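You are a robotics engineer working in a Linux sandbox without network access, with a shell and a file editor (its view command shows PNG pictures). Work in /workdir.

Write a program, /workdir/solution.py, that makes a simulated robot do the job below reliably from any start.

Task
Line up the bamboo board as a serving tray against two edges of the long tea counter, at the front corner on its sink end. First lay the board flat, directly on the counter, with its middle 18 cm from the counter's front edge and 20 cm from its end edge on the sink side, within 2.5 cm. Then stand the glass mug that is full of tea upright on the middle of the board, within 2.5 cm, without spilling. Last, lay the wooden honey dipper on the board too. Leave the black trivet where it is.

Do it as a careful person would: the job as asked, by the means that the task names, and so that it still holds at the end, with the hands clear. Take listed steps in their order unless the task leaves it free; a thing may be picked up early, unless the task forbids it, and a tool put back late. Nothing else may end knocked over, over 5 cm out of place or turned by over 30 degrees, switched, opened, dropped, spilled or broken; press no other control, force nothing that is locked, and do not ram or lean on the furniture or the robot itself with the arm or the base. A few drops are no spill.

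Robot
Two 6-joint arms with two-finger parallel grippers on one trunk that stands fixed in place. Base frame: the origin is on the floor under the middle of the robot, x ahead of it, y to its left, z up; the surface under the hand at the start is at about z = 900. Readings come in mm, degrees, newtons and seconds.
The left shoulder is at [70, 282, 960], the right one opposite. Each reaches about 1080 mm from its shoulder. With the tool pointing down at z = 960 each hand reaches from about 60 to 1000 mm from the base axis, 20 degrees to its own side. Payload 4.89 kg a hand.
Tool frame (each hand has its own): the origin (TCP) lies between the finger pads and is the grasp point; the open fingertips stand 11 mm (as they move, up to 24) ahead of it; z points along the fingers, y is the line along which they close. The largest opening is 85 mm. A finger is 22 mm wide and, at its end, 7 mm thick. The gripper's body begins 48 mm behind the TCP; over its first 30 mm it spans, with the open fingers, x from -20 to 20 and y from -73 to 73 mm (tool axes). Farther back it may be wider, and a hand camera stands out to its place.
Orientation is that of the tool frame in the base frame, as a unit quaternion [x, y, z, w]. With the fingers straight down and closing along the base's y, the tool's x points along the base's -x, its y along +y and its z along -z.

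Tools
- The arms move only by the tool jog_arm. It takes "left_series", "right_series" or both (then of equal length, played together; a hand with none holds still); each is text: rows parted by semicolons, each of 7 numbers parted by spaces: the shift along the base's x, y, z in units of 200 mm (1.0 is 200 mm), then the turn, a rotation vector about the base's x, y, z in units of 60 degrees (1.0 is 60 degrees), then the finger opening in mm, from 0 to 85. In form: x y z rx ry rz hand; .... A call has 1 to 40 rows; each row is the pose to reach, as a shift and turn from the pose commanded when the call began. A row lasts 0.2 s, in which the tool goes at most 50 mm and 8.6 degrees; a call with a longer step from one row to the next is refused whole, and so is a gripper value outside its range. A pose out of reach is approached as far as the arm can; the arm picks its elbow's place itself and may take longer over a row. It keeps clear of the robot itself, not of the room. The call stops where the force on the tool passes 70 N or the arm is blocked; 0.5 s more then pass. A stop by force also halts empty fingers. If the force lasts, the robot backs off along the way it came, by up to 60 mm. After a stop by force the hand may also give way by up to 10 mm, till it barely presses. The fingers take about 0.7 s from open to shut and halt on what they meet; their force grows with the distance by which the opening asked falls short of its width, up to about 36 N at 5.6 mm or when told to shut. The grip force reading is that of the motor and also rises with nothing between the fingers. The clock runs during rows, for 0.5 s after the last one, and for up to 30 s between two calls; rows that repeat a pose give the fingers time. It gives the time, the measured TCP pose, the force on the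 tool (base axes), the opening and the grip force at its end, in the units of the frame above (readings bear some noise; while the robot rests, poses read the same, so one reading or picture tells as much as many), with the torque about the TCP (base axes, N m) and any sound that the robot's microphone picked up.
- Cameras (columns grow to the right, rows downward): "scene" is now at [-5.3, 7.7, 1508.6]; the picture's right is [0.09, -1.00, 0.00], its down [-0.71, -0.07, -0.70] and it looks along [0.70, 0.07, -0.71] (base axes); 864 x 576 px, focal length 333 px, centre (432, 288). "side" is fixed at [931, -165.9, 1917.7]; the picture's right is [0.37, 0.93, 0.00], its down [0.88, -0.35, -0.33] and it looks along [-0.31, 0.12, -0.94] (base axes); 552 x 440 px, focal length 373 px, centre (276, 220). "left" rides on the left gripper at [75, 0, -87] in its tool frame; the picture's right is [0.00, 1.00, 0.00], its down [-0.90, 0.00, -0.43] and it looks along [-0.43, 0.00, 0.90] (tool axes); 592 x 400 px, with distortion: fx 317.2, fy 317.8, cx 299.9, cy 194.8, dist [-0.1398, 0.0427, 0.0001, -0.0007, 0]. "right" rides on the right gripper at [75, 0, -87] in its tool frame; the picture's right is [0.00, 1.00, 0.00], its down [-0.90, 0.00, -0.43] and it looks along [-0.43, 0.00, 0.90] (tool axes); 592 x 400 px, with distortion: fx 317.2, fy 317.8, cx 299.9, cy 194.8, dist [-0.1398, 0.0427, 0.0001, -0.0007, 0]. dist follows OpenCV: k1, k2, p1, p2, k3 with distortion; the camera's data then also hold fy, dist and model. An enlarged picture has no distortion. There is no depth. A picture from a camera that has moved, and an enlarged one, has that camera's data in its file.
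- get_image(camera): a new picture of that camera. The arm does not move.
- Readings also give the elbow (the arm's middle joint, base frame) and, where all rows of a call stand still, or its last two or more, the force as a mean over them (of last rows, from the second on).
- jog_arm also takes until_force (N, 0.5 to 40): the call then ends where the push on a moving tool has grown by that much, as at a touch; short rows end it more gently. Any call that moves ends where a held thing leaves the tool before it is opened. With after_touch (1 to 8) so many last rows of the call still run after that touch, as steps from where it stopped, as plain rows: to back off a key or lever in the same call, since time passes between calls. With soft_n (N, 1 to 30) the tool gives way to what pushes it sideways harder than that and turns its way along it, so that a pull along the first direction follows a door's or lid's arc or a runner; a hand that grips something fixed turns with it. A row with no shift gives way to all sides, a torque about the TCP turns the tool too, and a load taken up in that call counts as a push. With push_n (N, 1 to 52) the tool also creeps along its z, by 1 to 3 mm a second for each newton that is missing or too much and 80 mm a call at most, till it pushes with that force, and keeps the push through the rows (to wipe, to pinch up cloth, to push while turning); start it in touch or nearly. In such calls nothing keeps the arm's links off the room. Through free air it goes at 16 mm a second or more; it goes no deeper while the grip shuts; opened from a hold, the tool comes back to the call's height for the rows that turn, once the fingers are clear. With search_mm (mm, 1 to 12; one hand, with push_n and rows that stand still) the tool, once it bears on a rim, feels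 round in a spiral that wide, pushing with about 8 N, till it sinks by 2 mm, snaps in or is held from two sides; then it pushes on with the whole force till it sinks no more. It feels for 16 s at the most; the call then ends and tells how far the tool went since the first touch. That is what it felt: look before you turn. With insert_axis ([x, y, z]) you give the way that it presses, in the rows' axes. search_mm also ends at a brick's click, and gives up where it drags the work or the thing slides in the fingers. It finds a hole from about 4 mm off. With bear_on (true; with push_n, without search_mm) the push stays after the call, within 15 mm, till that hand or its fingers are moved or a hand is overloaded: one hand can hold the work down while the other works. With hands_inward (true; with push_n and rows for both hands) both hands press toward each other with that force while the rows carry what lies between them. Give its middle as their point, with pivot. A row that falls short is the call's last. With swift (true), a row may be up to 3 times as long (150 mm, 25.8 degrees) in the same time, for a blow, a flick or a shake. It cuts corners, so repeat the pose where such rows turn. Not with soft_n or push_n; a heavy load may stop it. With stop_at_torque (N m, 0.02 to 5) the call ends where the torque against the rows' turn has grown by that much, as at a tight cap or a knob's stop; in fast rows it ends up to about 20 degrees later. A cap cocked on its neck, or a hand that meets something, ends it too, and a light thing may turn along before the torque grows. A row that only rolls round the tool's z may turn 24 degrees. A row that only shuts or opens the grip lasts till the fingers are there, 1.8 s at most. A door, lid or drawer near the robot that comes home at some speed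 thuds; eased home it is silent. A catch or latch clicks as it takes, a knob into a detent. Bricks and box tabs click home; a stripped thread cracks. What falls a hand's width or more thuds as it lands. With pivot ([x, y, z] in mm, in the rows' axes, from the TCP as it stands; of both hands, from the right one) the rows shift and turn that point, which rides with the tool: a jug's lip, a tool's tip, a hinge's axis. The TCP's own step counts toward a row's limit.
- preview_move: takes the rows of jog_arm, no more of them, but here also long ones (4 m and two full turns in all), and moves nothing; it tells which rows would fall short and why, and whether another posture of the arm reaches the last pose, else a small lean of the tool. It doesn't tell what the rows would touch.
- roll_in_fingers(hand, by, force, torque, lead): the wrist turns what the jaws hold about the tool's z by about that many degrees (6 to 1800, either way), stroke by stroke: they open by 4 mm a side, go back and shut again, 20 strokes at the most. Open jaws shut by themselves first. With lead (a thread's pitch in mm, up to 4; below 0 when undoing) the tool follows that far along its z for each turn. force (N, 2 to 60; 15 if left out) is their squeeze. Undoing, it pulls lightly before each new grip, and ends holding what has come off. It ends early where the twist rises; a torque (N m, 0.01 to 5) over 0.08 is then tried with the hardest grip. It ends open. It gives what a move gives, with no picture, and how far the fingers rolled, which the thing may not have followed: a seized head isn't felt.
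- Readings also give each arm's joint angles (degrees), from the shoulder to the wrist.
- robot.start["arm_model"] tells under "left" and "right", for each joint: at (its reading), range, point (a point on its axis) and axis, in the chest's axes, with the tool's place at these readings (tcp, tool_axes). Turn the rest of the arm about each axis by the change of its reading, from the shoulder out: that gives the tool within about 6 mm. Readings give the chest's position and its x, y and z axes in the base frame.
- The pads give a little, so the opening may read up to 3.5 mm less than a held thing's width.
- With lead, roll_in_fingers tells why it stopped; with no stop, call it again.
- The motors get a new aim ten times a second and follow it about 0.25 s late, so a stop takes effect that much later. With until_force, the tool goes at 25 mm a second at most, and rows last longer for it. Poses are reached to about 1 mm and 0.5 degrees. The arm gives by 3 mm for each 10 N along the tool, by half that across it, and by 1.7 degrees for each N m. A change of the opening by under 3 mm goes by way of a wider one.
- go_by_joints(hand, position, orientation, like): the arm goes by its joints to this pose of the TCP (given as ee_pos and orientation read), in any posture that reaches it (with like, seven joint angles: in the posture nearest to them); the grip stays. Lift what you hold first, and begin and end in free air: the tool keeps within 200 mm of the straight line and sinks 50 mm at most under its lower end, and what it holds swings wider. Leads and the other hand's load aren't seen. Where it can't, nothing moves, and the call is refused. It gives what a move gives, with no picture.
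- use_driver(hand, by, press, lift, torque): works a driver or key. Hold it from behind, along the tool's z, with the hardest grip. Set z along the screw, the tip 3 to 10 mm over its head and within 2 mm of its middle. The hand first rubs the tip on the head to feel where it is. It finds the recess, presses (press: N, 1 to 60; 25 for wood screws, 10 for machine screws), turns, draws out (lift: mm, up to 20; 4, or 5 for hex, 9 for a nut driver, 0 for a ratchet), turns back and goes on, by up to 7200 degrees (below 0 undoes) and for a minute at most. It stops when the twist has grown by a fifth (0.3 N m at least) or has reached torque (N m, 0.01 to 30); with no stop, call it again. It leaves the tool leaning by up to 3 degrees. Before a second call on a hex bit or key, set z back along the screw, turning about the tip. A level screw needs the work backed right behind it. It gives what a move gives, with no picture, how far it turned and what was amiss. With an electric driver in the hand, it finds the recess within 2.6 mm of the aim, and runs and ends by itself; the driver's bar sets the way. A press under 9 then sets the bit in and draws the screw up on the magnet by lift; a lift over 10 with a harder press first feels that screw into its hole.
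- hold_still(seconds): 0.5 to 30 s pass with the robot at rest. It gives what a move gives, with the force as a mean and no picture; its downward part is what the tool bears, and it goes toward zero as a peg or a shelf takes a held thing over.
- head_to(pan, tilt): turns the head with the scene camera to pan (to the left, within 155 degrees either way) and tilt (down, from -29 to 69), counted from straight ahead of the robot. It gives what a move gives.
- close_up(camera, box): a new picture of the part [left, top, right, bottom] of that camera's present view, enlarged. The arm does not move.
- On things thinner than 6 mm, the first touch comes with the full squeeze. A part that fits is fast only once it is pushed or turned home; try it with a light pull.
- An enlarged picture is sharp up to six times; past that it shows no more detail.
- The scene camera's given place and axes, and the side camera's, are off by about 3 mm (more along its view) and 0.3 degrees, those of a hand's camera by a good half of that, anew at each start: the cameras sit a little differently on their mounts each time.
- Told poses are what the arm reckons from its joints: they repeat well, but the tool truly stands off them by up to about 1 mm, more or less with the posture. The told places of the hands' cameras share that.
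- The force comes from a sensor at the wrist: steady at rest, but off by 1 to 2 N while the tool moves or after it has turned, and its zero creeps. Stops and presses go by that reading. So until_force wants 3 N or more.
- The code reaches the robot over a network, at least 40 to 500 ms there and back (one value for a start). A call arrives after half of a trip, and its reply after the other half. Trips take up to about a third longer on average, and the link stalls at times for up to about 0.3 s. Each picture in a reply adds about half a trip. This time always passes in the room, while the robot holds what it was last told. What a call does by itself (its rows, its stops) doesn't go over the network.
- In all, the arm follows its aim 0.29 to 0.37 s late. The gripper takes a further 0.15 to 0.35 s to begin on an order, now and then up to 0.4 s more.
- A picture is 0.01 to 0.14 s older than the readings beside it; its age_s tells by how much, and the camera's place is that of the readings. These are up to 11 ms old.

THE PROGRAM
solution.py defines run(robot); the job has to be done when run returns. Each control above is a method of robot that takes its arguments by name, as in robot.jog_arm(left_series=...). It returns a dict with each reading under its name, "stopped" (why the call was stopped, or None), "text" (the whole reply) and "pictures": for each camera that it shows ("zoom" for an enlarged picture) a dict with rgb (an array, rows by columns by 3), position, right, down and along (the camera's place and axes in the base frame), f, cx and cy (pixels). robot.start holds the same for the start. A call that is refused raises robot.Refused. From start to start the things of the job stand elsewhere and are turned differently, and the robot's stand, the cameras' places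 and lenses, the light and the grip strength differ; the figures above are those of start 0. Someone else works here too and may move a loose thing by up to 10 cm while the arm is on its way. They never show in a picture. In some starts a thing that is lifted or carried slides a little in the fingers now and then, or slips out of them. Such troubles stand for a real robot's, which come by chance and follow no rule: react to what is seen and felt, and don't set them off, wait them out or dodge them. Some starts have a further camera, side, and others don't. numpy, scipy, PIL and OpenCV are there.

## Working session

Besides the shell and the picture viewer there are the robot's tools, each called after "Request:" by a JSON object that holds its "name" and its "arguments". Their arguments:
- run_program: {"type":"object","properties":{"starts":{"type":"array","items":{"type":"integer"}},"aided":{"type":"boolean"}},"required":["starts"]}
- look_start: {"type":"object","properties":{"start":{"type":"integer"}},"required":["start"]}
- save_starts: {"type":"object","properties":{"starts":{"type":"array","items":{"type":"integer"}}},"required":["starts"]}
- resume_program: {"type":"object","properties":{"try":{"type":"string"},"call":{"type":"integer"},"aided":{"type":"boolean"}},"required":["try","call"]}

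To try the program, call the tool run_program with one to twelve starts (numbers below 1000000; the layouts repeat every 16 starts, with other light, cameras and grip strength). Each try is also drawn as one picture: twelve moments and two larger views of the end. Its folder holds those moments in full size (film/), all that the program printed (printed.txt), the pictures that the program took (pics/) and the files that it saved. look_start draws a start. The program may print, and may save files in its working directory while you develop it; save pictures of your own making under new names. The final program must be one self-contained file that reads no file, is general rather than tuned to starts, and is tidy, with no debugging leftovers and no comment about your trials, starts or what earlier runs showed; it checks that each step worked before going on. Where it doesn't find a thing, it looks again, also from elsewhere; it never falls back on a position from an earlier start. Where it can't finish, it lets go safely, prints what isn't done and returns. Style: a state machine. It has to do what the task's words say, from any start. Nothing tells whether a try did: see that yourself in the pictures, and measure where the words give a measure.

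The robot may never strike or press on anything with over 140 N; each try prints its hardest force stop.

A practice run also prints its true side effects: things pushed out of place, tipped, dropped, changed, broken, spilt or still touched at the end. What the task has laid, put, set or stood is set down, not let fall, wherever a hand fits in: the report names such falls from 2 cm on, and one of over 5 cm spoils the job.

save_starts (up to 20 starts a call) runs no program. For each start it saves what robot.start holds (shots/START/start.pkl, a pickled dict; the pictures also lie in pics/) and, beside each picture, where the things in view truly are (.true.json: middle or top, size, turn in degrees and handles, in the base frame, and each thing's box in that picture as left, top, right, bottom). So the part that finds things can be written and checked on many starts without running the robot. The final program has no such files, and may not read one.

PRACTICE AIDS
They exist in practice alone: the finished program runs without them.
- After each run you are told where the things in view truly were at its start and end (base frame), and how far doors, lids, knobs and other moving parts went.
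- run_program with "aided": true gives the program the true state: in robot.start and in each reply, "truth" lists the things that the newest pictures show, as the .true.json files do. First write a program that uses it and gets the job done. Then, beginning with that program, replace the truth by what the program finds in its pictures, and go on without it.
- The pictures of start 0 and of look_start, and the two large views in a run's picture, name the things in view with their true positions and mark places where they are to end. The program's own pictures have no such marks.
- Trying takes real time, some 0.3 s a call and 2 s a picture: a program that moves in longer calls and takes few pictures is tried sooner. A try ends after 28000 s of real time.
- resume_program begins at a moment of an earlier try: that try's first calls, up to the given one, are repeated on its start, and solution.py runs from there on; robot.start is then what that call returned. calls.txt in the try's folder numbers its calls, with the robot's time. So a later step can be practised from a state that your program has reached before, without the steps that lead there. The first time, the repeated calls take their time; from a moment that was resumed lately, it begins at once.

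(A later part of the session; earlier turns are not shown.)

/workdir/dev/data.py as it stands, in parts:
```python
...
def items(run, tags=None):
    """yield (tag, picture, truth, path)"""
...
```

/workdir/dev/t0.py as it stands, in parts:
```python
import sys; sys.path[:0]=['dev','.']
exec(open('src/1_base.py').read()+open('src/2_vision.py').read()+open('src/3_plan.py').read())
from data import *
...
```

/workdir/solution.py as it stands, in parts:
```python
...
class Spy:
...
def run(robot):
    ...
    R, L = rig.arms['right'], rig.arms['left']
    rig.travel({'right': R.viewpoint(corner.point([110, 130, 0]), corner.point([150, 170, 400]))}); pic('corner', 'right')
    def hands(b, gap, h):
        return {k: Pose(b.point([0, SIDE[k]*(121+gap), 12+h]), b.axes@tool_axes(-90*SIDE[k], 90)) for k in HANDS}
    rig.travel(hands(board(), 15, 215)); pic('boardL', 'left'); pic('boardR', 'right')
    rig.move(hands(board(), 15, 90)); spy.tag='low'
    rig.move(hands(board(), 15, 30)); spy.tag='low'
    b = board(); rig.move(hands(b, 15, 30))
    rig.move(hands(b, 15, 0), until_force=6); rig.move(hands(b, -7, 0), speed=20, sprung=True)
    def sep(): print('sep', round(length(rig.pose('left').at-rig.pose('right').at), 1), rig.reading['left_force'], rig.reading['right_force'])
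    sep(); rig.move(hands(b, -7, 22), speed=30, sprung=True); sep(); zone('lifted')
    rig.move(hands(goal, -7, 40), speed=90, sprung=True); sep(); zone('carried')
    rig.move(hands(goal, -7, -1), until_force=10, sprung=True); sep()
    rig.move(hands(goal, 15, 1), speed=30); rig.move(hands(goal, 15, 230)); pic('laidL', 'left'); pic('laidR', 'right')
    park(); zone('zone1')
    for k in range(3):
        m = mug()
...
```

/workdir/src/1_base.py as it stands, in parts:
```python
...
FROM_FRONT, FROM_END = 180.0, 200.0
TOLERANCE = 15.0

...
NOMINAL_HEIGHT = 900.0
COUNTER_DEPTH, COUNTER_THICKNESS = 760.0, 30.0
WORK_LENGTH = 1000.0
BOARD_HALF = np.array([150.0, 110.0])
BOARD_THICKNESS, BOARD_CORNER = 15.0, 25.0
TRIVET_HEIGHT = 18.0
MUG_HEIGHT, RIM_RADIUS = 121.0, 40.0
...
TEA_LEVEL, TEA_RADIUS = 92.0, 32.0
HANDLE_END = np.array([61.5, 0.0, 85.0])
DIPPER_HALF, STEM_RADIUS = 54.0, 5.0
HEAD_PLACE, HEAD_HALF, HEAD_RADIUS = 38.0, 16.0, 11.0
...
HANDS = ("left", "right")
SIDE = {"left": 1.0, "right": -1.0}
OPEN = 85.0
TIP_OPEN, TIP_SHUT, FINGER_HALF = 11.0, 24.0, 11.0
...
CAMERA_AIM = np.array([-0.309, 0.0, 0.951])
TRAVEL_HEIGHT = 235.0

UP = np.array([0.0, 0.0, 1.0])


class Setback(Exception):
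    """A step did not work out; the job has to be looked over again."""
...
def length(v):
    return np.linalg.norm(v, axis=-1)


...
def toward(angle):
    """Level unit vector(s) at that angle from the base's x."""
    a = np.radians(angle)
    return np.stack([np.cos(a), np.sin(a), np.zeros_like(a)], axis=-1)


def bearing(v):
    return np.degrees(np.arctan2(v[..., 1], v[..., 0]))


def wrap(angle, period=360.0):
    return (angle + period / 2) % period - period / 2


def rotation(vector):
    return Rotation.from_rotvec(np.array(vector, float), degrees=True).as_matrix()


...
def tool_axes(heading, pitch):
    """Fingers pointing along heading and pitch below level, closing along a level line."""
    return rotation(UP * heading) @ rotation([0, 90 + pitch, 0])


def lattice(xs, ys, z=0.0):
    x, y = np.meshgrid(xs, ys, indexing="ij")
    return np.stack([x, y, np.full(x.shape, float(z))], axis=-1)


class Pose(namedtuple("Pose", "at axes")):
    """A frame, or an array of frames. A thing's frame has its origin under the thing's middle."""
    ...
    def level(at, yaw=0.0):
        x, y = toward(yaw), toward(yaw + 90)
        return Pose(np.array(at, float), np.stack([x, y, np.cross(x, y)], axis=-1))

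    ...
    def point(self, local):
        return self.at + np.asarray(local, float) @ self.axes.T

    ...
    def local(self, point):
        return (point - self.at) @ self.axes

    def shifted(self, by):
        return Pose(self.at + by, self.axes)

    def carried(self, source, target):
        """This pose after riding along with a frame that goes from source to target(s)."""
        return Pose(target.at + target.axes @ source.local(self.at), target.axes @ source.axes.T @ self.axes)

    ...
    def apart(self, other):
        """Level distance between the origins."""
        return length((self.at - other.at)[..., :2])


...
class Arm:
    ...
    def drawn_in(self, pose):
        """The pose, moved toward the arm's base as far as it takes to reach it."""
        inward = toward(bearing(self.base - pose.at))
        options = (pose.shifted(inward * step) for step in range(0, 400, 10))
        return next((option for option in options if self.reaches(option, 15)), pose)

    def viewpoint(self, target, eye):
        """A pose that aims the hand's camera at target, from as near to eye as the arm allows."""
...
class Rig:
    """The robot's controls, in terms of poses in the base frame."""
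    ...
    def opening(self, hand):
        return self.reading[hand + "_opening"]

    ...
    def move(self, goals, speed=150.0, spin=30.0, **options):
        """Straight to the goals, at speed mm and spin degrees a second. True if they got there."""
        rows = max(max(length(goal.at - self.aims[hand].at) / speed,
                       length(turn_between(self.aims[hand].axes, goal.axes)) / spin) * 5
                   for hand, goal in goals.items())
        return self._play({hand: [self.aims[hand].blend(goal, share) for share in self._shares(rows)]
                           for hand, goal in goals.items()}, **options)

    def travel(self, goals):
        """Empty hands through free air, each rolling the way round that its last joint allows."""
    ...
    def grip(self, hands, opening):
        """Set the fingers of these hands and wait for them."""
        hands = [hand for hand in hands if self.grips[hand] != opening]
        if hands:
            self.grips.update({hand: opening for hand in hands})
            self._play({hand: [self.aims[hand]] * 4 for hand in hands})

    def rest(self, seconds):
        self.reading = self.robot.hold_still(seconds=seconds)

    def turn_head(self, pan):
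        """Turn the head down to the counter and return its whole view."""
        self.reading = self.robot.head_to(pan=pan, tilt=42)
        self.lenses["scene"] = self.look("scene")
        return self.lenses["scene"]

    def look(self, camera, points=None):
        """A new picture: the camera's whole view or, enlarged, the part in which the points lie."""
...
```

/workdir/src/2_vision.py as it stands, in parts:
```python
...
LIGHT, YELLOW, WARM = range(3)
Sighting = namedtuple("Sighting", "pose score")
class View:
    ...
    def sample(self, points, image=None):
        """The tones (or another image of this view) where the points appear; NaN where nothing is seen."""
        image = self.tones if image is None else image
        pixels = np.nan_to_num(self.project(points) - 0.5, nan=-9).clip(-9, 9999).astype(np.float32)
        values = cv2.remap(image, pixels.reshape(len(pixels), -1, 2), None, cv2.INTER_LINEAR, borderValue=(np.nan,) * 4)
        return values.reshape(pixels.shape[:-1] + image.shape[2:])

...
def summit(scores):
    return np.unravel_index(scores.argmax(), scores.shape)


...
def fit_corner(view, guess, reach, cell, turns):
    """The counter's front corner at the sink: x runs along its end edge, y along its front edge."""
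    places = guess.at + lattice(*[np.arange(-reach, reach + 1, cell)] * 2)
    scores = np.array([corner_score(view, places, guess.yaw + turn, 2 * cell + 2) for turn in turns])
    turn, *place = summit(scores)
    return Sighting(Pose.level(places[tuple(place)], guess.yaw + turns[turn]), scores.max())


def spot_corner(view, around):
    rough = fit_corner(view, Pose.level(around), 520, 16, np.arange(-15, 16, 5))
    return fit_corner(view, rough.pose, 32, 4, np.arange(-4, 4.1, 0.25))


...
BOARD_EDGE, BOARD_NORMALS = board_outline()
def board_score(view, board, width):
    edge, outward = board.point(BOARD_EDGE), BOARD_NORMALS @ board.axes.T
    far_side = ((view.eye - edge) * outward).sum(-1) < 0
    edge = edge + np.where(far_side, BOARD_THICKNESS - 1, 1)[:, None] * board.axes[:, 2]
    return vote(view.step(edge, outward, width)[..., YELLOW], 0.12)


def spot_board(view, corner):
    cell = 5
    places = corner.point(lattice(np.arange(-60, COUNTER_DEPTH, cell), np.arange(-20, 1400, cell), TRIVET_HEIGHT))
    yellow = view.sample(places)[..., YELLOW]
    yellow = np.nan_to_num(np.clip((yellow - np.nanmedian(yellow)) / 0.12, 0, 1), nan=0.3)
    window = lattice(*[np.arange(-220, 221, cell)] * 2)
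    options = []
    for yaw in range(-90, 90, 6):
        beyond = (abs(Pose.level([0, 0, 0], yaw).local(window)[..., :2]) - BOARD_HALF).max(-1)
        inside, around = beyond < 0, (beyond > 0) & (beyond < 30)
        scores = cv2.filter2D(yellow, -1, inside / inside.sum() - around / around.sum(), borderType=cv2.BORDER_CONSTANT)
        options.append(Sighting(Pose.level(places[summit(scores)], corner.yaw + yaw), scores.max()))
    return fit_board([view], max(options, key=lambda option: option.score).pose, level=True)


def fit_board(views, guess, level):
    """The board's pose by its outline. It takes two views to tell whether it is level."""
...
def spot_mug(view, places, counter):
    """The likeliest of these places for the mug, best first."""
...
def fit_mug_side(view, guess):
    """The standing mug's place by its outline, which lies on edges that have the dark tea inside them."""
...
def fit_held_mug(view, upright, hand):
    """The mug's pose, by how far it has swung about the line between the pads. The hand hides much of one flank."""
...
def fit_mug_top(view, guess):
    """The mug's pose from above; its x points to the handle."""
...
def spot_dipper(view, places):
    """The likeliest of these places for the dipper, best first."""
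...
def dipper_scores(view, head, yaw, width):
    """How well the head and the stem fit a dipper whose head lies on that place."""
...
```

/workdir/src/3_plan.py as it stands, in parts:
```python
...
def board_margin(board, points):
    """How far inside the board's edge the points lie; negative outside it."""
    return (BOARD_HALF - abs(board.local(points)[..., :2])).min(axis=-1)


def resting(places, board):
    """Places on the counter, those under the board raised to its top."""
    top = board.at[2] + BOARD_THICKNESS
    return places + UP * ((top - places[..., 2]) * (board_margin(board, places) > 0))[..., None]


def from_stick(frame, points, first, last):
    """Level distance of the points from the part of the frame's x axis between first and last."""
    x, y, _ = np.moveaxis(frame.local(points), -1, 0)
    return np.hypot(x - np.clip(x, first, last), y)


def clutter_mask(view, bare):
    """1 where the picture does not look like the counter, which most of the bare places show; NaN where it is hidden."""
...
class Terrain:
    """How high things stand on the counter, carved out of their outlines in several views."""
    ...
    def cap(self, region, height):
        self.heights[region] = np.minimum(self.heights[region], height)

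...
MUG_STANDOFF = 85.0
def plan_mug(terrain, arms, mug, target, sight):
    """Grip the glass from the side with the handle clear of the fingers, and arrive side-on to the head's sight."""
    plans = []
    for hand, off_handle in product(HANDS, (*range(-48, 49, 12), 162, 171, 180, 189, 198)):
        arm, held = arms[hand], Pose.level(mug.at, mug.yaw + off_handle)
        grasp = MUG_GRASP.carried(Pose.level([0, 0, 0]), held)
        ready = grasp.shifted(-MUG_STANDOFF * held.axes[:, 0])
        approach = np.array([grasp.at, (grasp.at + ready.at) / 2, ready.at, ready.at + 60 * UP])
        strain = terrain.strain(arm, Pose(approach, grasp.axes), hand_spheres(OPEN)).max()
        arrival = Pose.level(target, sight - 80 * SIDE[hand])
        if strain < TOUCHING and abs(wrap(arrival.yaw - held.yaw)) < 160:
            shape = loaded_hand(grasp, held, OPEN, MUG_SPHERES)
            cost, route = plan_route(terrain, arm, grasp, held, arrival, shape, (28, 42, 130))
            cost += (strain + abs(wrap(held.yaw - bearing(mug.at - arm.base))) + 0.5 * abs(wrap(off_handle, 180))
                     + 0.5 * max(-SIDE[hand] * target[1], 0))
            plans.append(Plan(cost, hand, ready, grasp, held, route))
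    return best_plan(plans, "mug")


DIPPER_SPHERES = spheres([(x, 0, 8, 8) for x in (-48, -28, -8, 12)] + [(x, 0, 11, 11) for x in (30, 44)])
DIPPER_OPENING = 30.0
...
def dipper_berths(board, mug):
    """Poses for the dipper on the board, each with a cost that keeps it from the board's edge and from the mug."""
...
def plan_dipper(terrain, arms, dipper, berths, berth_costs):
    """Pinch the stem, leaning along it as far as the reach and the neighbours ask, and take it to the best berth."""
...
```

```bash
cd /workdir && cat > src/4_job.py <<'EOF'
# ---------------------------------------------------------------- the job

class State(Enum):
    SURVEY = auto()
    FIND_BOARD = auto()
    GRIP_BOARD = auto()
    LAY_BOARD = auto()
    FIND_MUG = auto()
    GRIP_MUG = auto()
    STAND_MUG = auto()
    FIND_DIPPER = auto()
    GRIP_DIPPER = auto()
    LAY_DIPPER = auto()
    RECOVER = auto()
    FINISH = auto()
    END = auto()


STEPS = {"board": "laying the bamboo board at the counter's corner",
         "mug": "standing the mug of tea on the middle of the board",
         "dipper": "laying the honey dipper on the board"}


class Job:
    """The state machine. Each state is a method that returns the next state.

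    The FIND states form a chain: each passes on to the next if its thing is in place, else to its GRIP state.
    The job is finished when the whole chain has been passed without handling anything.
    """

    MAX_VISITS = 12

    def __init__(self, robot):
        self.robot, self.rig = robot, Rig(robot)
        self.corner = self.goal = self.board_start = None
        self.board = self.mug = self.dipper = None
        self.overview = self.plan = self.doubted = None
        self.set_down = None
        self.way_back = []
        self.in_place = set()

    def run(self):
        state, visits = State.SURVEY, Counter()
        while state is not State.END:
            visits[state] += 1
            if visits[state] > self.MAX_VISITS:
                state = State.FINISH
            try:
                state = getattr(self, state.name.lower())()
            except (Setback, self.robot.Refused) as trouble:
                print(f"{state.name}: {trouble}")
                state = State.END if state is State.FINISH else State.RECOVER

    def recover(self):
        self.withdraw()
        return State.FIND_BOARD if self.goal else State.SURVEY

    def finish(self):
        for thing, step in STEPS.items():
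            print("Done:" if thing in self.in_place else "Not done:", step)
        self.withdraw()
        self.park(*HANDS)
        return State.END

    # Moving and looking.

    def must(self, goals, **options):
        if not self.rig.move(goals, **options):
            raise Setback(self.rig.reading["stopped"] or "a hand fell short of its pose")

    def aloft(self, hand, pose):
        """The pose, raised above everything on the counter."""
        height = (self.corner.at[2] if self.corner else NOMINAL_HEIGHT) + TRAVEL_HEIGHT
        return self.rig.arms[hand].drawn_in(pose.shifted(UP * max(height - pose.at[2], 0)))

    def withdraw(self):
        """Set down what is held, back out and raise the hands."""
        set_down, self.set_down = self.set_down, None
        if set_down:
            set_down()
        while self.way_back:
            self.rig.move(self.way_back.pop(), speed=70)
        raised = {hand: self.aloft(hand, aim) for hand, aim in self.rig.aims.items()}
        low = {hand: pose for hand, pose in raised.items() if pose.at[2] > self.rig.aims[hand].at[2] + 5}
        if low:
            self.must(low)
        self.rig.grip(HANDS, OPEN)

    def park(self, *hands):
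        self.rig.travel({hand: Pose(PARKING * [1, SIDE[hand], 1], tool_axes(0, 90)) for hand in hands})

    def bring(self, hand, pose):
        self.park(*(other for other in HANDS if other != hand))
        self.rig.travel({hand: pose})

    def aim_camera(self, hand, target, offset):
        self.bring(hand, self.rig.arms[hand].viewpoint(target, target + offset))

    @staticmethod
    def nearer_hand(point):
        return "left" if point[1] > 50 else "right"

    def look_down(self, target, height, radius):
        """A close-up from above of that much round the target."""
        hand = self.nearer_hand(target)
        self.aim_camera(hand, target, UP * height)
        return self.rig.look(hand, target + radius * toward(np.arange(0, 360, 30)))

    def look_over(self):
        """The head's view of the counter, with the arms out of the way."""
        self.park(*HANDS)
        zone = list(product((0, COUNTER_DEPTH), (20, WORK_LENGTH - 100), (0, 60)))
        self.overview = self.rig.look("scene", self.corner.point(zone))
        return self.overview

    def leads(self, last, spot):
        """Where to look for a thing: where it was last, then where the head spots it, then where the hands do."""
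        if last:
            yield last
        yield from (sighting.pose for sighting in spot(self.look_over()))
        for x, y in product((450, 250), (150, 500, 850)):
            target = self.corner.point([x, y, 0])
            hand = self.nearer_hand(target)
            self.aim_camera(hand, target, self.corner.axes @ [-0.6 * x, 0.4 * (500 - y), 380])
            yield from (sighting.pose for sighting in spot(self.rig.look(hand)))

    def find(self, thing, spot, measure):
        """The thing's pose, as measured from right above it."""
        self.in_place.discard(thing)
        for guess in self.leads(getattr(self, thing), spot):
            for _ in range(3):
                found = measure(guess)
                if not found:
                    break
                if found.apart(guess) < 30:
                    return found
                guess = found
        raise Setback(f"the {thing} is nowhere to be seen")

    def places(self, cell):
        grid = lattice(np.arange(20, COUNTER_DEPTH - 60, cell), np.arange(20, WORK_LENGTH, cell))
        return resting(self.corner.point(grid), self.board)

    def map_around(self, target):
        """The terrain round the target, which the nearer hand is looking down on."""
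        hand = self.nearer_hand(target)
        views = [self.rig.look(hand)]
        self.aim_camera(hand, target, np.array([-60, 150 * SIDE[hand], 370]))
        views += [self.rig.look(hand), self.overview or self.look_over()]
        terrain = Terrain(self.corner, self.board, views)
        terrain.cap(board_margin(self.board_start, terrain.places) > -10, TRIVET_HEIGHT)
        return terrain

    def disturb(self):
        """Something is about to be handled, so what has been seen no longer counts."""
        self.overview = None
        self.in_place.clear()

    def insist(self, still_there, thing, pose):
        """Break off if the thing seems to have moved, unless a new look from above has already belied that."""
        if not still_there and not (self.doubted and self.doubted.apart(pose) < 4):
            self.doubted = pose
            raise Setback(f"the {thing} is not where it was seen")

    # The counter.

    def survey(self):
        self.park(*HANDS)
        for pan in (0, -25, 25):
            rough = spot_corner(self.rig.turn_head(pan), [550, -350, NOMINAL_HEIGHT])
            if rough.score > 0.35:
                break
        else:
            raise Setback("the counter's corner is nowhere to be seen")
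        self.aim_camera("right", rough.pose.point([110, 130, 0]), np.array([40, 40, 400]))
        view = self.rig.look("right")
        height = self.feel_counter(view, rough.pose)
        fine = fit_corner(view, Pose(np.array([*rough.pose.at[:2], height]), rough.pose.axes), 36, 1.5, [0])
        if fine.score < 0.1:
            raise Setback("the counter's corner does not show from above")
        self.corner = fine.pose
        self.goal = Pose(self.corner.point([FROM_FRONT, FROM_END, 0]), self.corner.axes)
        return State.FIND_BOARD

    def feel_counter(self, view, corner):
        """The counter's height, by a light touch on the barest place near the corner."""
        places = corner.point(lattice(np.arange(20, 340, 5), np.arange(20, 380, 5)))
        bare = np.pad(view.sample(places, clutter_mask(view, places)) < 0.5, 1)
        place = places[summit(ndimage.distance_transform_edt(bare)[1:-1, 1:-1])]
        touch = Pose(place + UP * TIP_OPEN, tool_axes(0, 90))
        self.bring("right", self.aloft("right", touch))
        self.must({"right": touch.shifted(25 * UP)})
        if self.rig.move({"right": touch.shifted(-30 * UP)}, speed=10, until_force=4):
            raise Setback("the fingers did not meet the counter")
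        height = self.rig.pose("right").at[2] - TIP_OPEN
        self.withdraw()
        return height

    # The board. It is carried between the open fingers of both hands.

    def settled(self, board):
        """The measured pose, put down on what it must be resting on."""
        if board.tilt > 2.5:
            return board.shifted(UP * (self.corner.at[2] - board.point(BOARD_EDGE)[:, 2].min()))
        raised = board.at[2] - self.corner.at[2] > TRIVET_HEIGHT / 2
        return Pose.level([*board.at[:2], self.corner.at[2] + raised * TRIVET_HEIGHT], board.yaw)

    def board_is_laid(self):
        board, goal = self.board, self.goal
        return board.apart(goal) < TOLERANCE and abs(wrap(board.yaw - goal.yaw, 90)) < 4 and board.at[2] < goal.at[2] + 2

    def board_hands(self, board, gap, height):
        """Both hands at that gap from the board's left and right sides, their fingertips that high over its underside."""
        quarter = round(board.yaw / 90)
        frame = Pose(board.at + UP * height, board.axes @ rotation(UP * -90 * quarter))
        reach = BOARD_HALF[1 - quarter % 2] + FINGER_HALF + gap
        return {hand: Pose(frame.point([0, SIDE[hand] * reach, TIP_OPEN + 1]), frame.axes @ tool_axes(-90 * SIDE[hand], 90))
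                for hand in HANDS}

    def board_seen_at(self, board):
        """Whether the head sees the board there."""
        seen = fit_board([self.rig.look("scene", board.point(1.5 * BOARD_EDGE))], board, level=True)
        return seen.score > 0.35 and seen.pose.apart(board) < 22

    def check_squeeze(self, board):
        touching = self.board_hands(board, 0, 0)
        if abs(length(self.rig.pose("left").at - self.rig.pose("right").at)
               - length(touching["left"].at - touching["right"].at)) > 7:
            raise Setback("the board is not between the hands")

    def find_board(self):
        def measure(guess):
            seen = fit_board([self.look_down(guess.at, 400, 200)], guess, level=False)
            return self.settled(seen.pose) if seen.score > 0.3 else None

        self.board = self.find("board", lambda view: spot_board(view, self.corner), measure)
        self.board_start = self.board_start or self.board
        if not self.board_is_laid():
            return State.GRIP_BOARD
        self.in_place.add("board")
        return State.FIND_MUG

    def grip_board(self):
        self.rig.travel(self.board_hands(Pose.level(self.board.at, self.board.yaw), 15, TRAVEL_HEIGHT - 15))
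        views = [self.rig.look(hand, self.board.point(1.15 * BOARD_EDGE)) for hand in HANDS]
        seen = fit_board(views, self.board, level=False)
        if seen.score < 0.3:
            raise Setback("the board is not where it was seen")
        board = self.board = self.settled(seen.pose)
        if self.board_is_laid():
            self.in_place.add("board")
            return State.FIND_MUG
        self.disturb()
        for height, force in ((30, {}), (0, {"until_force": 6})):
            self.must(self.board_hands(board, 15, height), **force)
            self.insist(self.board_seen_at(board), "board", board)
        self.set_down = self.set_board_down
        self.must(self.board_hands(board, -SQUEEZE, 0), speed=20, sprung=True)
        self.check_squeeze(board)
        return State.LAY_BOARD

    def lay_board(self):
        yaw = self.board.yaw + wrap(self.goal.yaw - self.board.yaw, 90)
        height = self.goal.at[2] + 40
        for at, turned, speed in ((self.board.at, self.board.yaw, 30), (self.goal.at, yaw, 90)):
            self.board = Pose.level([*at[:2], height], turned)
            self.must(self.board_hands(self.board, -SQUEEZE, 0), speed=speed, sprung=True)
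            self.check_squeeze(self.board)
        self.withdraw()
        return State.FIND_BOARD

    def set_board_down(self):
        middle = (self.rig.pose("left").at + self.rig.pose("right").at) / 2
        self.board = Pose.level([*middle[:2], self.goal.at[2]], self.board.yaw)
        self.rig.move(self.board_hands(self.board, -SQUEEZE, -1), speed=15, sprung=True, until_force=10)
        height = min(self.rig.pose(hand).at[2] for hand in HANDS) - TIP_OPEN - self.goal.at[2]
        self.way_back = [self.board_hands(self.board, 15, height + 1)]

    # The mug.

    def find_mug(self):
        def spot(view):
            places = self.places(6)
            tones = view.sample(places).reshape(-1, 3)
            return spot_mug(view, places, np.nanmedian(tones, axis=0))

        def measure(guess):
            guess = Pose.level(resting(np.array([*guess.at[:2], self.corner.at[2]]), self.board))
            seen = fit_mug_top(self.look_down(guess.at + 100 * UP, 250, 90), guess)
            return seen.pose if seen.score > 0.45 else None

        self.mug = self.find("mug", spot, measure)
        if self.mug.apart(self.board) > TOLERANCE:
            return State.GRIP_MUG
        self.in_place.add("mug")
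        return State.FIND_DIPPER

    def grip_mug(self):
        mug, rig = self.mug, self.rig
        terrain = self.map_around(mug.at)
        terrain.cap(from_stick(mug, terrain.places, 0, 15) < 75, 0)
        sight = bearing(self.board.at - rig.lenses["scene"].eye)
        plan = self.plan = plan_mug(terrain, rig.arms, mug, self.board.at, sight)
        self.disturb()
        self.bring(plan.hand, self.aloft(plan.hand, plan.ready))
        self.must({plan.hand: plan.ready}, speed=100)
        seen = fit_mug_side(rig.look(plan.hand), mug)
        ahead, aside, _ = plan.held.local(seen.pose.at)
        self.insist(seen.score > 0.45 and -15 < ahead < 28 and abs(aside) < 7, "mug", mug)
        self.way_back = [{plan.hand: plan.ready}]
        self.must({plan.hand: plan.grasp}, until_force=5)
        rig.grip([plan.hand], 0.0)
        if abs(rig.opening(plan.hand) - MUG_GRIP) > 4:
            rig.grip([plan.hand], OPEN)
            raise Setback("the fingers did not close on the mug")
        self.set_down = self.set_mug_down
        return State.STAND_MUG

    def stand_mug(self):
        rig, hand = self.rig, self.plan.hand
        lifted, *onward = self.plan.route
        width = rig.opening(hand)
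        self.must({hand: lifted}, speed=30)
        if rig.opening(hand) > width + 1.2:
            raise Setback("the mug sank in the fingers as it was lifted")
        for _ in range(8):
            width = rig.opening(hand)
            if rig.move({hand: onward[0]}, speed=25, spin=12, until_force=3.5):
                onward.pop(0)
            else:
                rig.rest(1.0)
            if rig.opening(hand) < MUG_GRIP - 12:
                raise Setback("the mug slipped out of the fingers")
            if not onward:
                self.withdraw()
                return State.FIND_MUG
            if rig.opening(hand) > width + 1.2:
                # The glass widens upward: it has sunk onto what is below, and is now held nearer its rim.
                foot = self.plan.held.carried(self.plan.grasp, rig.pose(hand)).at
                below = self.corner.at[2] + BOARD_THICKNESS * (board_margin(self.board, foot) > -TEA_RADIUS)
                onward = [pose.shifted(UP * (foot[2] - below)) for pose in (rig.aims[hand], *onward)]
                self.must({hand: onward.pop(0)}, speed=20)
        raise Setback("the mug is held up on its way")

    def right_mug(self):
        """Undo any swing of the mug between the pads, so that it will stand flat where it was to stand."""
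        rig, hand = self.rig, self.plan.hand
        upright = self.plan.held.carried(self.plan.grasp, rig.pose(hand))
        first = rig.pose(hand)
        for _ in range(3):
            view = rig.look("scene", upright.point(list(product((-75, 75), (-75, 75), (-25, 130)))))
            pose = rig.pose(hand)
            seen = fit_held_mug(view, upright.shifted(pose.at - first.at), pose)
            if seen.score < 0.35 or seen.pose.tilt < 1.6:
                break
            rig.move({hand: rig.aims[hand].carried(seen.pose, upright.shifted(3 * UP))}, speed=15, spin=5)

    def set_mug_down(self):
        rig, hand = self.rig, self.plan.hand
        if rig.opening(hand) > MUG_GRIP - 12:
            if rig.pose(hand).apart(self.plan.route[-1]) < 20:
                self.right_mug()
            foot = self.plan.held.carried(self.plan.grasp, rig.pose(hand)).at
            rig.move({hand: rig.aims[hand].shifted(UP * (self.corner.at[2] - 5 - foot[2]))}, speed=8, until_force=4)
        self.mug = self.plan.held.carried(self.plan.grasp, rig.pose(hand))
        rig.grip([hand], OPEN)
        self.way_back = [{hand: rig.aims[hand].shifted(-MUG_STANDOFF * toward(self.mug.yaw))}]

    # The dipper.

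    def find_dipper(self):
        def measure(guess):
            under = np.array([*guess.at[:2], self.corner.at[2]])
            places = resting(under + lattice(*[np.arange(-160, 161, 4)] * 2), self.board)
            return next((seen.pose for seen in spot_dipper(self.look_down(under, 350, 130), places) if seen.score > 0.5), None)

        self.dipper = self.find("dipper", lambda view: spot_dipper(view, self.places(4)), measure)
        if board_margin(self.board, self.dipper.point(DIPPER_SPHERES[0])).min() < 14:
            return State.GRIP_DIPPER
        self.in_place.add("dipper")
        return State.FINISH if self.in_place == set(STEPS) else State.FIND_BOARD

    def grip_dipper(self):
        dipper, rig = self.dipper, self.rig
        terrain = self.map_around(dipper.at)
        away = from_stick(dipper, terrain.places, -DIPPER_HALF, DIPPER_HALF)
        terrain.cap((away < 16) | (away < 32) & (terrain.heights <= 60), 0)
        mug = (from_stick(self.mug, terrain.places, 0, 0) < RIM_RADIUS + 5) | (from_stick(self.mug, terrain.places, 0, 60) < 12)
        terrain.heights[mug] = BOARD_THICKNESS + MUG_HEIGHT + 5
        plan = self.plan = plan_dipper(terrain, rig.arms, dipper, *dipper_berths(self.board, self.mug))
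        hand = plan.hand
        self.disturb()
        self.bring(hand, self.aloft(hand, plan.ready))
        rig.grip([hand], DIPPER_OPENING)
        self.must({hand: plan.ready}, speed=100)
        seen = fit_stem(rig.look(hand), dipper)
        self.insist(seen.score > 0.2, "dipper", dipper)
        grasp = plan.grasp.shifted((seen.score > 0.2) * (seen.pose.at - dipper.at))
        self.way_back = [{hand: plan.ready}]
        if rig.move({hand: grasp.shifted(10 * UP)}, until_force=5):
            rig.move({hand: grasp.shifted(-5 * UP)}, speed=8, until_force=3.5)
        if rig.pose(hand).at[2] > grasp.at[2] + TRIVET_HEIGHT + 4:
            raise Setback("the hand met something on its way to the dipper")
        rig.move({hand: rig.aims[hand].shifted(2.5 * UP)})
        rig.grip([hand], 0.0)
        self.set_down = self.set_dipper_down
        self.check_pinch()
        return State.LAY_DIPPER

    def pinching(self):
        return STEM_RADIUS < self.rig.opening(self.plan.hand) < 2 * HEAD_RADIUS + 2

    def check_pinch(self):
        if not self.pinching():
            raise Setback("the dipper is not between the fingers")

    def lay_dipper(self):
        for pose in self.plan.route:
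            self.must({self.plan.hand: pose}, speed=70)
            self.check_pinch()
        self.withdraw()
        return State.FIND_BOARD

    def set_dipper_down(self):
        rig, hand = self.rig, self.plan.hand
        self.dipper = self.plan.held.carried(self.plan.grasp, rig.pose(hand))
        if self.pinching():
            rig.move({hand: rig.aims[hand].shifted(UP * (self.corner.at[2] - 3 - self.dipper.at[2]))}, speed=10, until_force=4)
            rig.move({hand: rig.aims[hand].shifted(1.5 * UP)})
        rig.grip([hand], DIPPER_OPENING - 4)
        aim = rig.aims[hand]
        self.way_back = [{hand: aim.shifted(20 * UP - 30 * aim.axes[:, 2])}]


def run(robot):
    Job(robot).run()
EOF
python3 - <<'EOF'
s=open('src/1_base.py').read()
s=s.replace("TRAVEL_HEIGHT = 235.0\n","TRAVEL_HEIGHT = 235.0\nPARKING = np.array([400.0, 570.0, 1200.0])\nSQUEEZE = 7.0\nMUG_GRIP = 74.0\n")
open('src/1_base.py','w').write(s)
s=open('src/2_vision.py').read()
s=s.replace("""    return fit_board([view], max(options, key=lambda option: option.score).pose, level=True)
""","""    best = max(options, key=lambda option: option.score)
    return [best] if best.score > 0.35 else []
""")
s+='''def fit_stem(view, guess):
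    """The dipper's pose, corrected sideways by its stem alone."""
    poses = [guess.shifted(aside * guess.axes[:, 1]) for aside in np.arange(-7, 7.1, 0.5)]
    options = [Sighting(pose, dipper_scores(view, pose.point([HEAD_PLACE, 0, 0]), pose.yaw, 4)[1]) for pose in poses]
    return max(options, key=lambda option: option.score)


'''
open('src/2_vision.py','w').write(s)
EOF
cat > dev/trace.py <<'EOF'


import pickle, builtins, time as _t
np.set_printoptions(precision=1, suppress=True, linewidth=200)
def _log(*a):
    with open('log.txt', 'a') as f: builtins.print(*a, file=f)
def print(*a):
    _log('PRINT', *a)
    if a[0] != 'Done:': builtins.print(*a)
def _fmt(r):
    if isinstance(r, Sighting): return '%s s%.2f' % (_fmt(r.pose), r.score)
    if isinstance(r, Plan): return 'cost %.0f %s lean %.0f held %s' % (r.cost, r.hand, r.grasp.tilt, _fmt(r.held))
    if isinstance(r, Pose): return '%s y%.1f t%.1f' % (r.at, r.yaw, r.tilt)
    if isinstance(r, list): return ' ; '.join(map(_fmt, r))
    return str(r)
_S = {'tag': ''}
def _wrap(f, name):
    def g(*a, **k):
        r = f(*a, **k); _log('  ', name, _fmt(r)); return r
    return g
for _n in 'spot_corner fit_corner spot_board fit_board spot_mug fit_mug_top fit_mug_side fit_held_mug spot_dipper fit_stem plan_mug plan_dipper'.split():
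    if _n in globals(): globals()[_n] = _wrap(globals()[_n], _n)
def _state(f, name):
    def g(self):
        _S['tag'] = name; _log(name.upper(), 'call', self.robot.n, 't', self.rig.reading['time']); return f(self)
    return g
for _s in State:
    if hasattr(Job, _s.name.lower()): setattr(Job, _s.name.lower(), _state(getattr(Job, _s.name.lower()), _s.name.lower()))
class Spy:
    def __init__(s, robot):
        s._r = robot; s.start = robot.start; s.Refused = robot.Refused; s.T = {}; s.n = 0; s._note(robot.start)
    def _note(s, r):
        for t in r.get('truth') or []:
            k = t['name']+('_top' if 'top' in t else '')
            o = s.T.get(k)
            if o and k not in ('dried flower', 'spice jar', 'lid', 'ginger slice') and 'centre' in t and 'yaw' in t and (np.abs(np.array(o['centre'])-t['centre']).max() > 1 or abs(wrap(o['yaw']-t['yaw'])) > 3 or abs(o['tilt']-t['tilt']) > 1):
                _log('      T', s.n, k, t['centre'], t['yaw'], t['tilt'])
            s.T[k] = t
    def __getattr__(s, name):
        f = getattr(s._r, name)
        def g(**kw):
            r = f(**kw); s.n += 1
            if name in ('jog_arm', 'hold_still'):
                hs = [h for h in HANDS if h+'_series' in kw] or HANDS
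                if min(r[h+'_ee_pos'][2] for h in hs) < 1100 or r.get('stopped'):
                    _log('      m', s.n, *['%s %s op %.1f f %s' % (h[0], np.array(r[h+'_ee_pos']), r[h+'_opening'], np.array(r[h+'_force'])) for h in hs], 'STOP '+r['stopped'][:70] if r.get('stopped') else '')
            s._note(r)
            for c, p in (r.get('pictures') or {}).items():
                pickle.dump(({k: v for k, v in p.items() if k != 'rgb'}, dict(s.T), ''), open('%03d_%s.pkl' % (s.n, _S['tag']), 'wb'))
            return r
        return g
def run(robot):
    Job(Spy(robot)).run()
EOF
cat > build.sh <<'EOF'
#!/bin/sh
cd /workdir; cat src/1_base.py src/2_vision.py src/3_plan.py src/4_job.py "$@" > solution.py; python3 -m py_compile solution.py; python3 -m pyflakes solution.py 2>/dev/null | head; wc -l solution.py
EOF
chmod +x build.sh; ./build.sh dev/trace.py
```

```text
1315 solution.py
```

Request:
{"name": "run_program", "arguments": {"starts": [32], "aided": true}}

```text
start 32: the program ran to its end; ended at 217 s after 86 calls; force stops 0; side effects: none; picture: runs/010_start32/film.png
truly, at the start (base frame, mm): bamboo board middle [610.0, 250.0, 925.0], turned -90.0 degrees; tea counter top [830.0, 550.0, 900.0], turned -90.0 degrees; glass mug middle [936.0, -178.0, 961.0], turned 50.0 degrees; bamboo board top [610.0, 250.0, 933.0], turned -93.0 degrees; honey dipper middle [959.0, 87.0, 908.0], turned -8.0 degrees
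truly, at the end (base frame, mm): bamboo board middle [630.0, -202.0, 907.0], turned -90.0 degrees; tea counter top [830.0, 550.0, 900.0], turned -90.0 degrees; glass mug middle [631.0, -189.0, 976.0], turned 98.0 degrees; bamboo board top [630.0, -202.0, 915.0], turned -93.0 degrees; honey dipper middle [547.0, -171.0, 923.0], turned 61.0 degrees; tea strainer middle [550.0, 750.0, 924.0], turned -90.0 degrees
truly, parts that move: tea cupboard drawer slides from 0 (shut) to 475 (open) mm: 0 at the start, 0 to 0 on the way, 0 at the end; top drawer unit drawer slides from 0 (shut) to 475 (open) mm: 0 at the start, 0 to 0 on the way, 0 at the end; second drawer unit drawer slides from 0 (shut) to 475 (open) mm: 0 at the start, 0 to 0 on the way, 0 at the end; dial turns from 0 (shut) to 355 (open) degrees: 0 at the start, 0 to 0 on the way, 0 at the end
```

```bash
cd /workdir && cut -c1-170 runs/010_start32/log.txt | tr -s ' '
```

```text
SURVEY call 0 t 0.0
 fit_corner [ 446. -406. 900.] y0.0 t0.0 s0.83
 fit_corner [ 442. -402. 900.] y0.0 t0.0 s0.61
 spot_corner [ 442. -402. 900.] y0.0 t0.0 s0.61
 m 7 r [ 597. -267.3 936.4] op 85.1 f [0.1 0.6 0. ] 
 m 8 r [ 596.9 -266.9 911.2] op 85.1 f [ 0.4 -0.5 0.7] STOP stopped in row 17 (right hand): the force on the tool changed by as mu
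 fit_corner [ 451. -402. 900.2] y0.0 t0.0 s0.28
FIND_BOARD call 9 t 21.0
 spot_board [606. 253. 918.2] y0.0 t0.0 s0.90
 fit_board [612.7 251.7 920.2] y-0.6 t1.1 s0.93
GRIP_BOARD call 13 t 27.8
 fit_board [611.9 248.6 918.7] y0.4 t0.6 s0.68
 m 17 l [611.1 384.6 960.8] op 85.1 f [-0.8 1.3 -1.4] r [612.7 112.9 960.1] op 85.1 f [-1.4 -4.4 1.3] 
 fit_board [605.6 249.7 910.3] y-0.2 t0.0 s0.79
 m 19 l [611. 384.6 930.5] op 85.1 f [-0.1 -0.2 0.1] r [612.7 112.7 930.2] op 85.1 f [ 0.1 -0.1 0. ] 
 fit_board [605.1 249.8 910.8] y-0.2 t0.0 s0.78
 m 21 l [611.2 369.2 931. ] op 85.1 f [-1.1 22.7 0.6] r [613.3 128. 929.6] op 85.1 f [ -1.7 -22.6 2.3] 
LAY_BOARD call 21 t 42.0
 m 22 l [611.1 369.2 950.6] op 85.1 f [ 0. 21.6 -4.2] r [613.9 127.7 948.9] op 85.1 f [ 0.2 -21.8 -3.6] 
 T 22 bamboo board [611.0, 249.0, 945.0] -90.0 0
 m 23 l [631.4 -81.2 948.7] op 85.1 f [-1.9 21.3 -3.1] r [ 631.6 -322.6 950.7] op 85.1 f [ 2.2 -20.8 -3.8] 
 T 23 bamboo board [630.0, -202.0, 945.0] -90.0 1
 m 24 l [631.9 -81.7 912.8] op 85.1 f [-1.3 22.4 4.8] r [ 631.5 -323.1 911.5] op 85.1 f [ 1.3 -22. 0.4] 
 T 24 bamboo board [630.0, -202.0, 907.0] -90.0 0
 m 25 l [631.4 -65.9 913.9] op 85.1 f [ 0. -0.8 -0.1] r [ 631.6 -337.6 913.3] op 85.1 f [ 0.1 -0.2 0.6] 
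FIND_BOARD call 26 t 58.9
 fit_board [ 631.4 -202.9 900.6] y0.1 t2.1 s1.00
FIND_MUG call 29 t 66.8
 spot_mug [ 915. -190. 900.2] y0.0 t0.0 s0.89 ; [1149. -280. 900.2] y0.0 t0.0 s0.55 ; [1149. -58. 900.2] y0.0 t0.0 s0.52
 fit_mug_top [ 928.9 -186.3 900.2] y51.0 t0.0 s0.82
GRIP_MUG call 33 t 76.5
 plan_mug cost 48 right lean 45 held [ 928.9 -186.3 900.2] y15.0 t0.0
 m 38 r [ 837.8 -210.5 991. ] op 85.1 f [0.3 3.2 1.1] 
 fit_mug_side [ 942.9 -185.9 900.2] y51.0 t0.0 s0.71
 m 40 r [ 919.6 -188.5 990.2] op 85.1 f [-0.4 0. -0.3] 
 m 41 r [ 919.8 -188.8 991.5] op 74.3 f [ 0.9 -0.5 2.3] 
STAND_MUG call 41 t 95.4
 m 42 r [ 919.5 -188.7 1019. ] op 74.3 f [-0.2 -0.3 -5.6] 
 T 42 glass mug [936.0, -177.0, 988.0] 51.0 0
 m 43 r [ 773.3 -200. 1019. ] op 74.3 f [ 0.5 -0.7 -4.3] 
 T 43 glass mug [783.0, -183.0, 988.0] 74.0 0
 m 44 r [ 627.1 -211.1 1019. ] op 74.3 f [-0.1 -0.8 -4.2] 
 T 44 glass mug [629.0, -191.0, 988.0] 98.0 0
 fit_held_mug [ 629.7 -206.5 927.7] y61.9 t2.3 s0.50
 m 46 r [ 626.8 -210.8 1022.1] op 74.3 f [-0.3 -1.2 -4.3] 
 T 46 glass mug [630.0, -190.0, 992.0] 98.0 2
 fit_held_mug [ 632. -201.3 931.3] y61.9 t1.2 s0.49
 m 48 r [ 626.9 -211. 1006.9] op 74.3 f [ 0. -0.1 -2.7] STOP stopped in row 14 (right hand): the force on the tool changed by as mu
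 T 48 glass mug [630.0, -190.0, 977.0] 98.0 2
 m 49 r [ 627. -211. 1006.8] op 85.1 f [-0.1 0.2 0.1] 
 T 49 glass mug [631.0, -189.0, 976.0] 98.0 0
 m 50 r [ 586.8 -285.8 1007. ] op 85.1 f [ 0.5 0.3 -0.4] 
FIND_MUG call 51 t 124.7
 fit_mug_top [ 632.3 -201.5 915.2] y98.0 t0.0 s0.86
FIND_DIPPER call 53 t 128.4
 spot_dipper [945. 85.2 900.2] y-7.8 t0.0 s0.79
 spot_dipper [959.6 88.9 900.2] y-9.5 t0.0 s0.95
GRIP_DIPPER call 57 t 139.8
 plan_dipper cost 332 left lean 50 held [958.9 104.6 900.2] y14.5 t0.0
 m 64 l [871.1 81.9 966.4] op 29.7 f [-0.8 -2.5 -1.6] 
 fit_stem [959. 85.4 900.2] y-9.5 t0.0 s1.00
 m 66 l [907.4 88.4 934. ] op 29.7 f [-0.3 0.2 0.1] 
 m 67 l [907.4 88.5 923. ] op 29.7 f [ 1.1 -0.3 1.1] STOP stopped in row 12 (left hand): the force on the tool changed by as muc
 m 68 l [907.2 88.5 925. ] op 29.7 f [0.2 0.1 0. ] 
 m 69 l [907.2 88.6 925.2] op 9.2 f [0.2 0.4 1.1] 
 T 69 honey dipper [959.0, 103.0, 909.0] 15.0 22
LAY_DIPPER call 69 t 172.6
 m 70 l [908.8 90.6 953.8] op 9.2 f [ 0.7 0. -0.6] 
 T 70 honey dipper [961.0, 105.0, 938.0] 15.0 22
 m 71 l [612.3 -48. 953.7] op 9.2 f [0.8 0. 0. ] 
 T 71 honey dipper [664.0, -34.0, 938.0] 15.0 22
 m 72 l [ 520.8 -217.9 953.7] op 9.2 f [2.3 0.2 0.4] 
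 T 72 honey dipper [548.0, -171.0, 938.0] 60.0 22
 m 73 l [ 520.7 -218.1 940.5] op 9.2 f [0. 0.1 1. ] STOP stopped in row 11 (left hand): the force on the tool changed by as muc
 T 73 honey dipper [548.0, -172.0, 924.0] 60.0 22
 m 74 l [ 520.6 -218.1 941.2] op 9.2 f [ 0.3 -0.2 -0.2] 
 m 75 l [ 520.6 -218.2 941.2] op 26.0 f [ 0. -0.1 0. ] 
 T 75 honey dipper [547.0, -171.0, 923.0] 61.0 23
 m 76 l [ 511.3 -232.2 970.5] op 26.0 f [ 0.5 -0.5 -0.1] 
FIND_BOARD call 78 t 197.7
 fit_board [ 630.7 -202.4 899.4] y0.2 t1.2 s1.00
FIND_MUG call 81 t 207.0
 fit_mug_top [ 632.3 -201.4 915.2] y98.0 t0.0 s0.86
FIND_DIPPER call 83 t 209.1
 spot_dipper [ 548.9 -170.3 915.2] y61.4 t0.0 s0.83
FINISH call 85 t 211.6
PRINT Done: laying the bamboo board at the counter's corner
PRINT Done: standing the mug of tea on the middle of the board
PRINT Done: laying the honey dipper on the board
```

View /workdir/runs/010_start32/film.png

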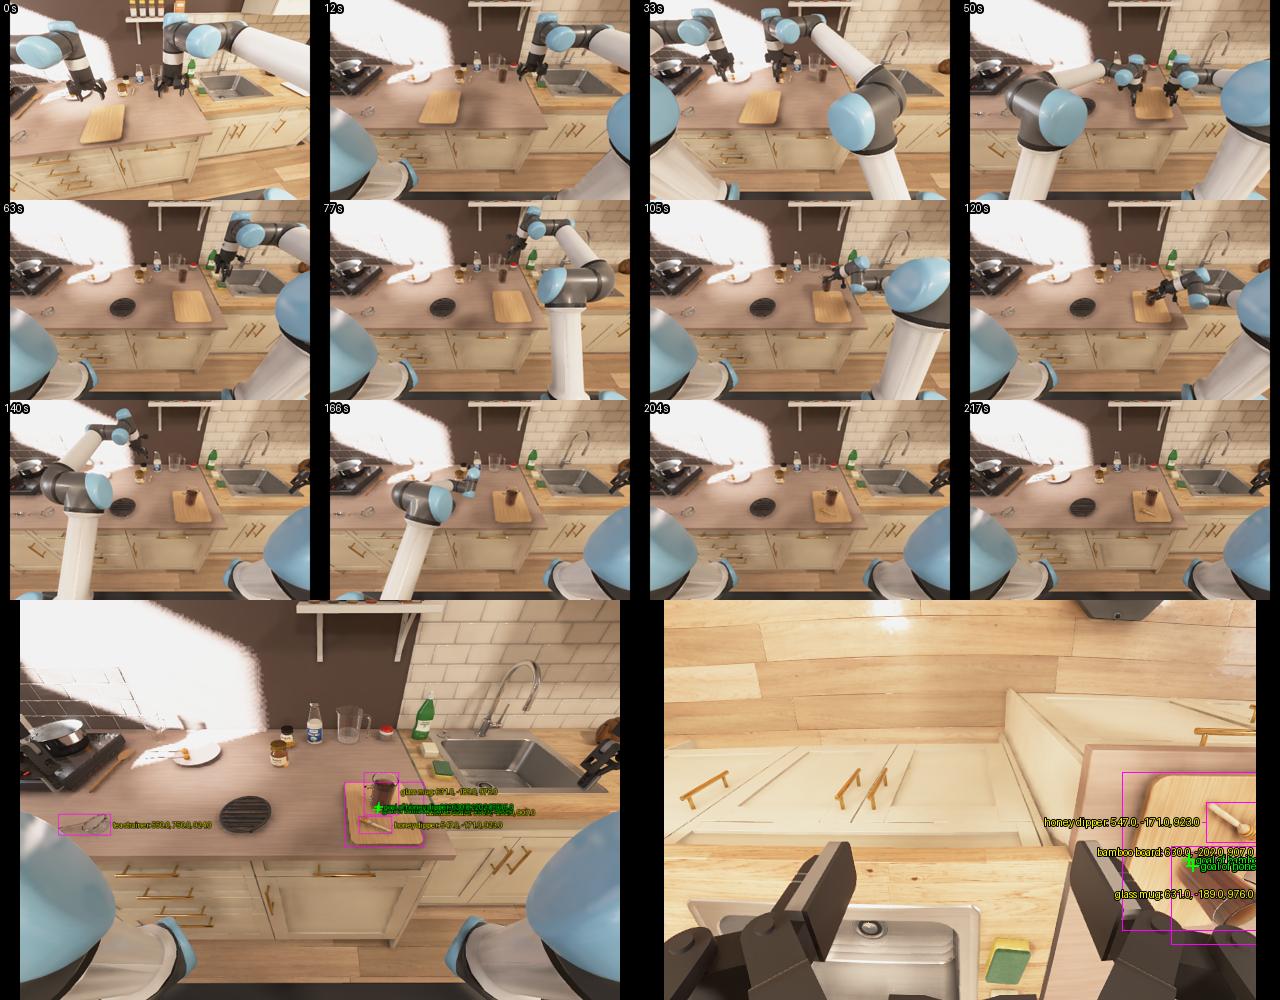

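```bash
cd /workdir && python3 - <<'EOF'
s=open('src/2_vision.py').read()
s=s.replace("[..., YELLOW], 0.12)\n","[..., YELLOW], 0.18)\n")
open('src/2_vision.py','w').write(s)
s=open('src/4_job.py').read()
s=s.replace("if seen.score > 0.3 else","if seen.score > 0.22 else").replace("if seen.score < 0.3:","if seen.score < 0.22:").replace("seen.score > 0.35 and seen.pose.apart(board)","seen.score > 0.3 and seen.pose.apart(board)")
s=s.replace("if self.mug.apart(self.board) > TOLERANCE:","if self.mug.shifted(self.mug.axes @ MUG_MIDDLE).apart(self.board) > TOLERANCE:")
s=s.replace("seen.pose.tilt < 1.6","seen.pose.tilt < 2.4")
open('src/4_job.py','w').write(s)
s=open('src/3_plan.py').read()
s=s.replace("""        arrival = Pose.level(target, sight - 80 * SIDE[hand])
""","""        heading = sight - 80 * SIDE[hand]
        arrival = Pose.level(target - rotation(UP * (heading - off_handle)) @ MUG_MIDDLE, heading)
""")
open('src/3_plan.py','w').write(s)
s=open('src/1_base.py').read()
s=s.replace("HANDLE_END = ","MUG_MIDDLE = np.array([6.0, 0.0, 0.0])\nHANDLE_END = ").replace("TOLERANCE = 15.0","TOLERANCE = 14.0")
open('src/1_base.py','w').write(s)
EOF
cat > dev/score.py <<'EOF'
import sys,glob,re,os
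for r in sorted(sum((glob.glob('runs/%s_*'%a) for a in sys.argv[1:]),[])):
    L=open(r+'/log.txt').read().splitlines()
    st=[l.split()[0] for l in L if re.match(r'[A-Z_]+ call',l)]
    print(r[5:],' '.join(''.join(w[0] for w in s.split('_')) for s in st),'|',' / '.join(l[6:80] for l in L if l.startswith('PRINT') and 'Done:' not in l))
EOF
./build.sh dev/trace.py; ls runs/010_start32 | grep -v pkl
```

```text
1317 solution.py
calls.txt
film
film.png
log.txt
pics
printed.txt
solution.py
```

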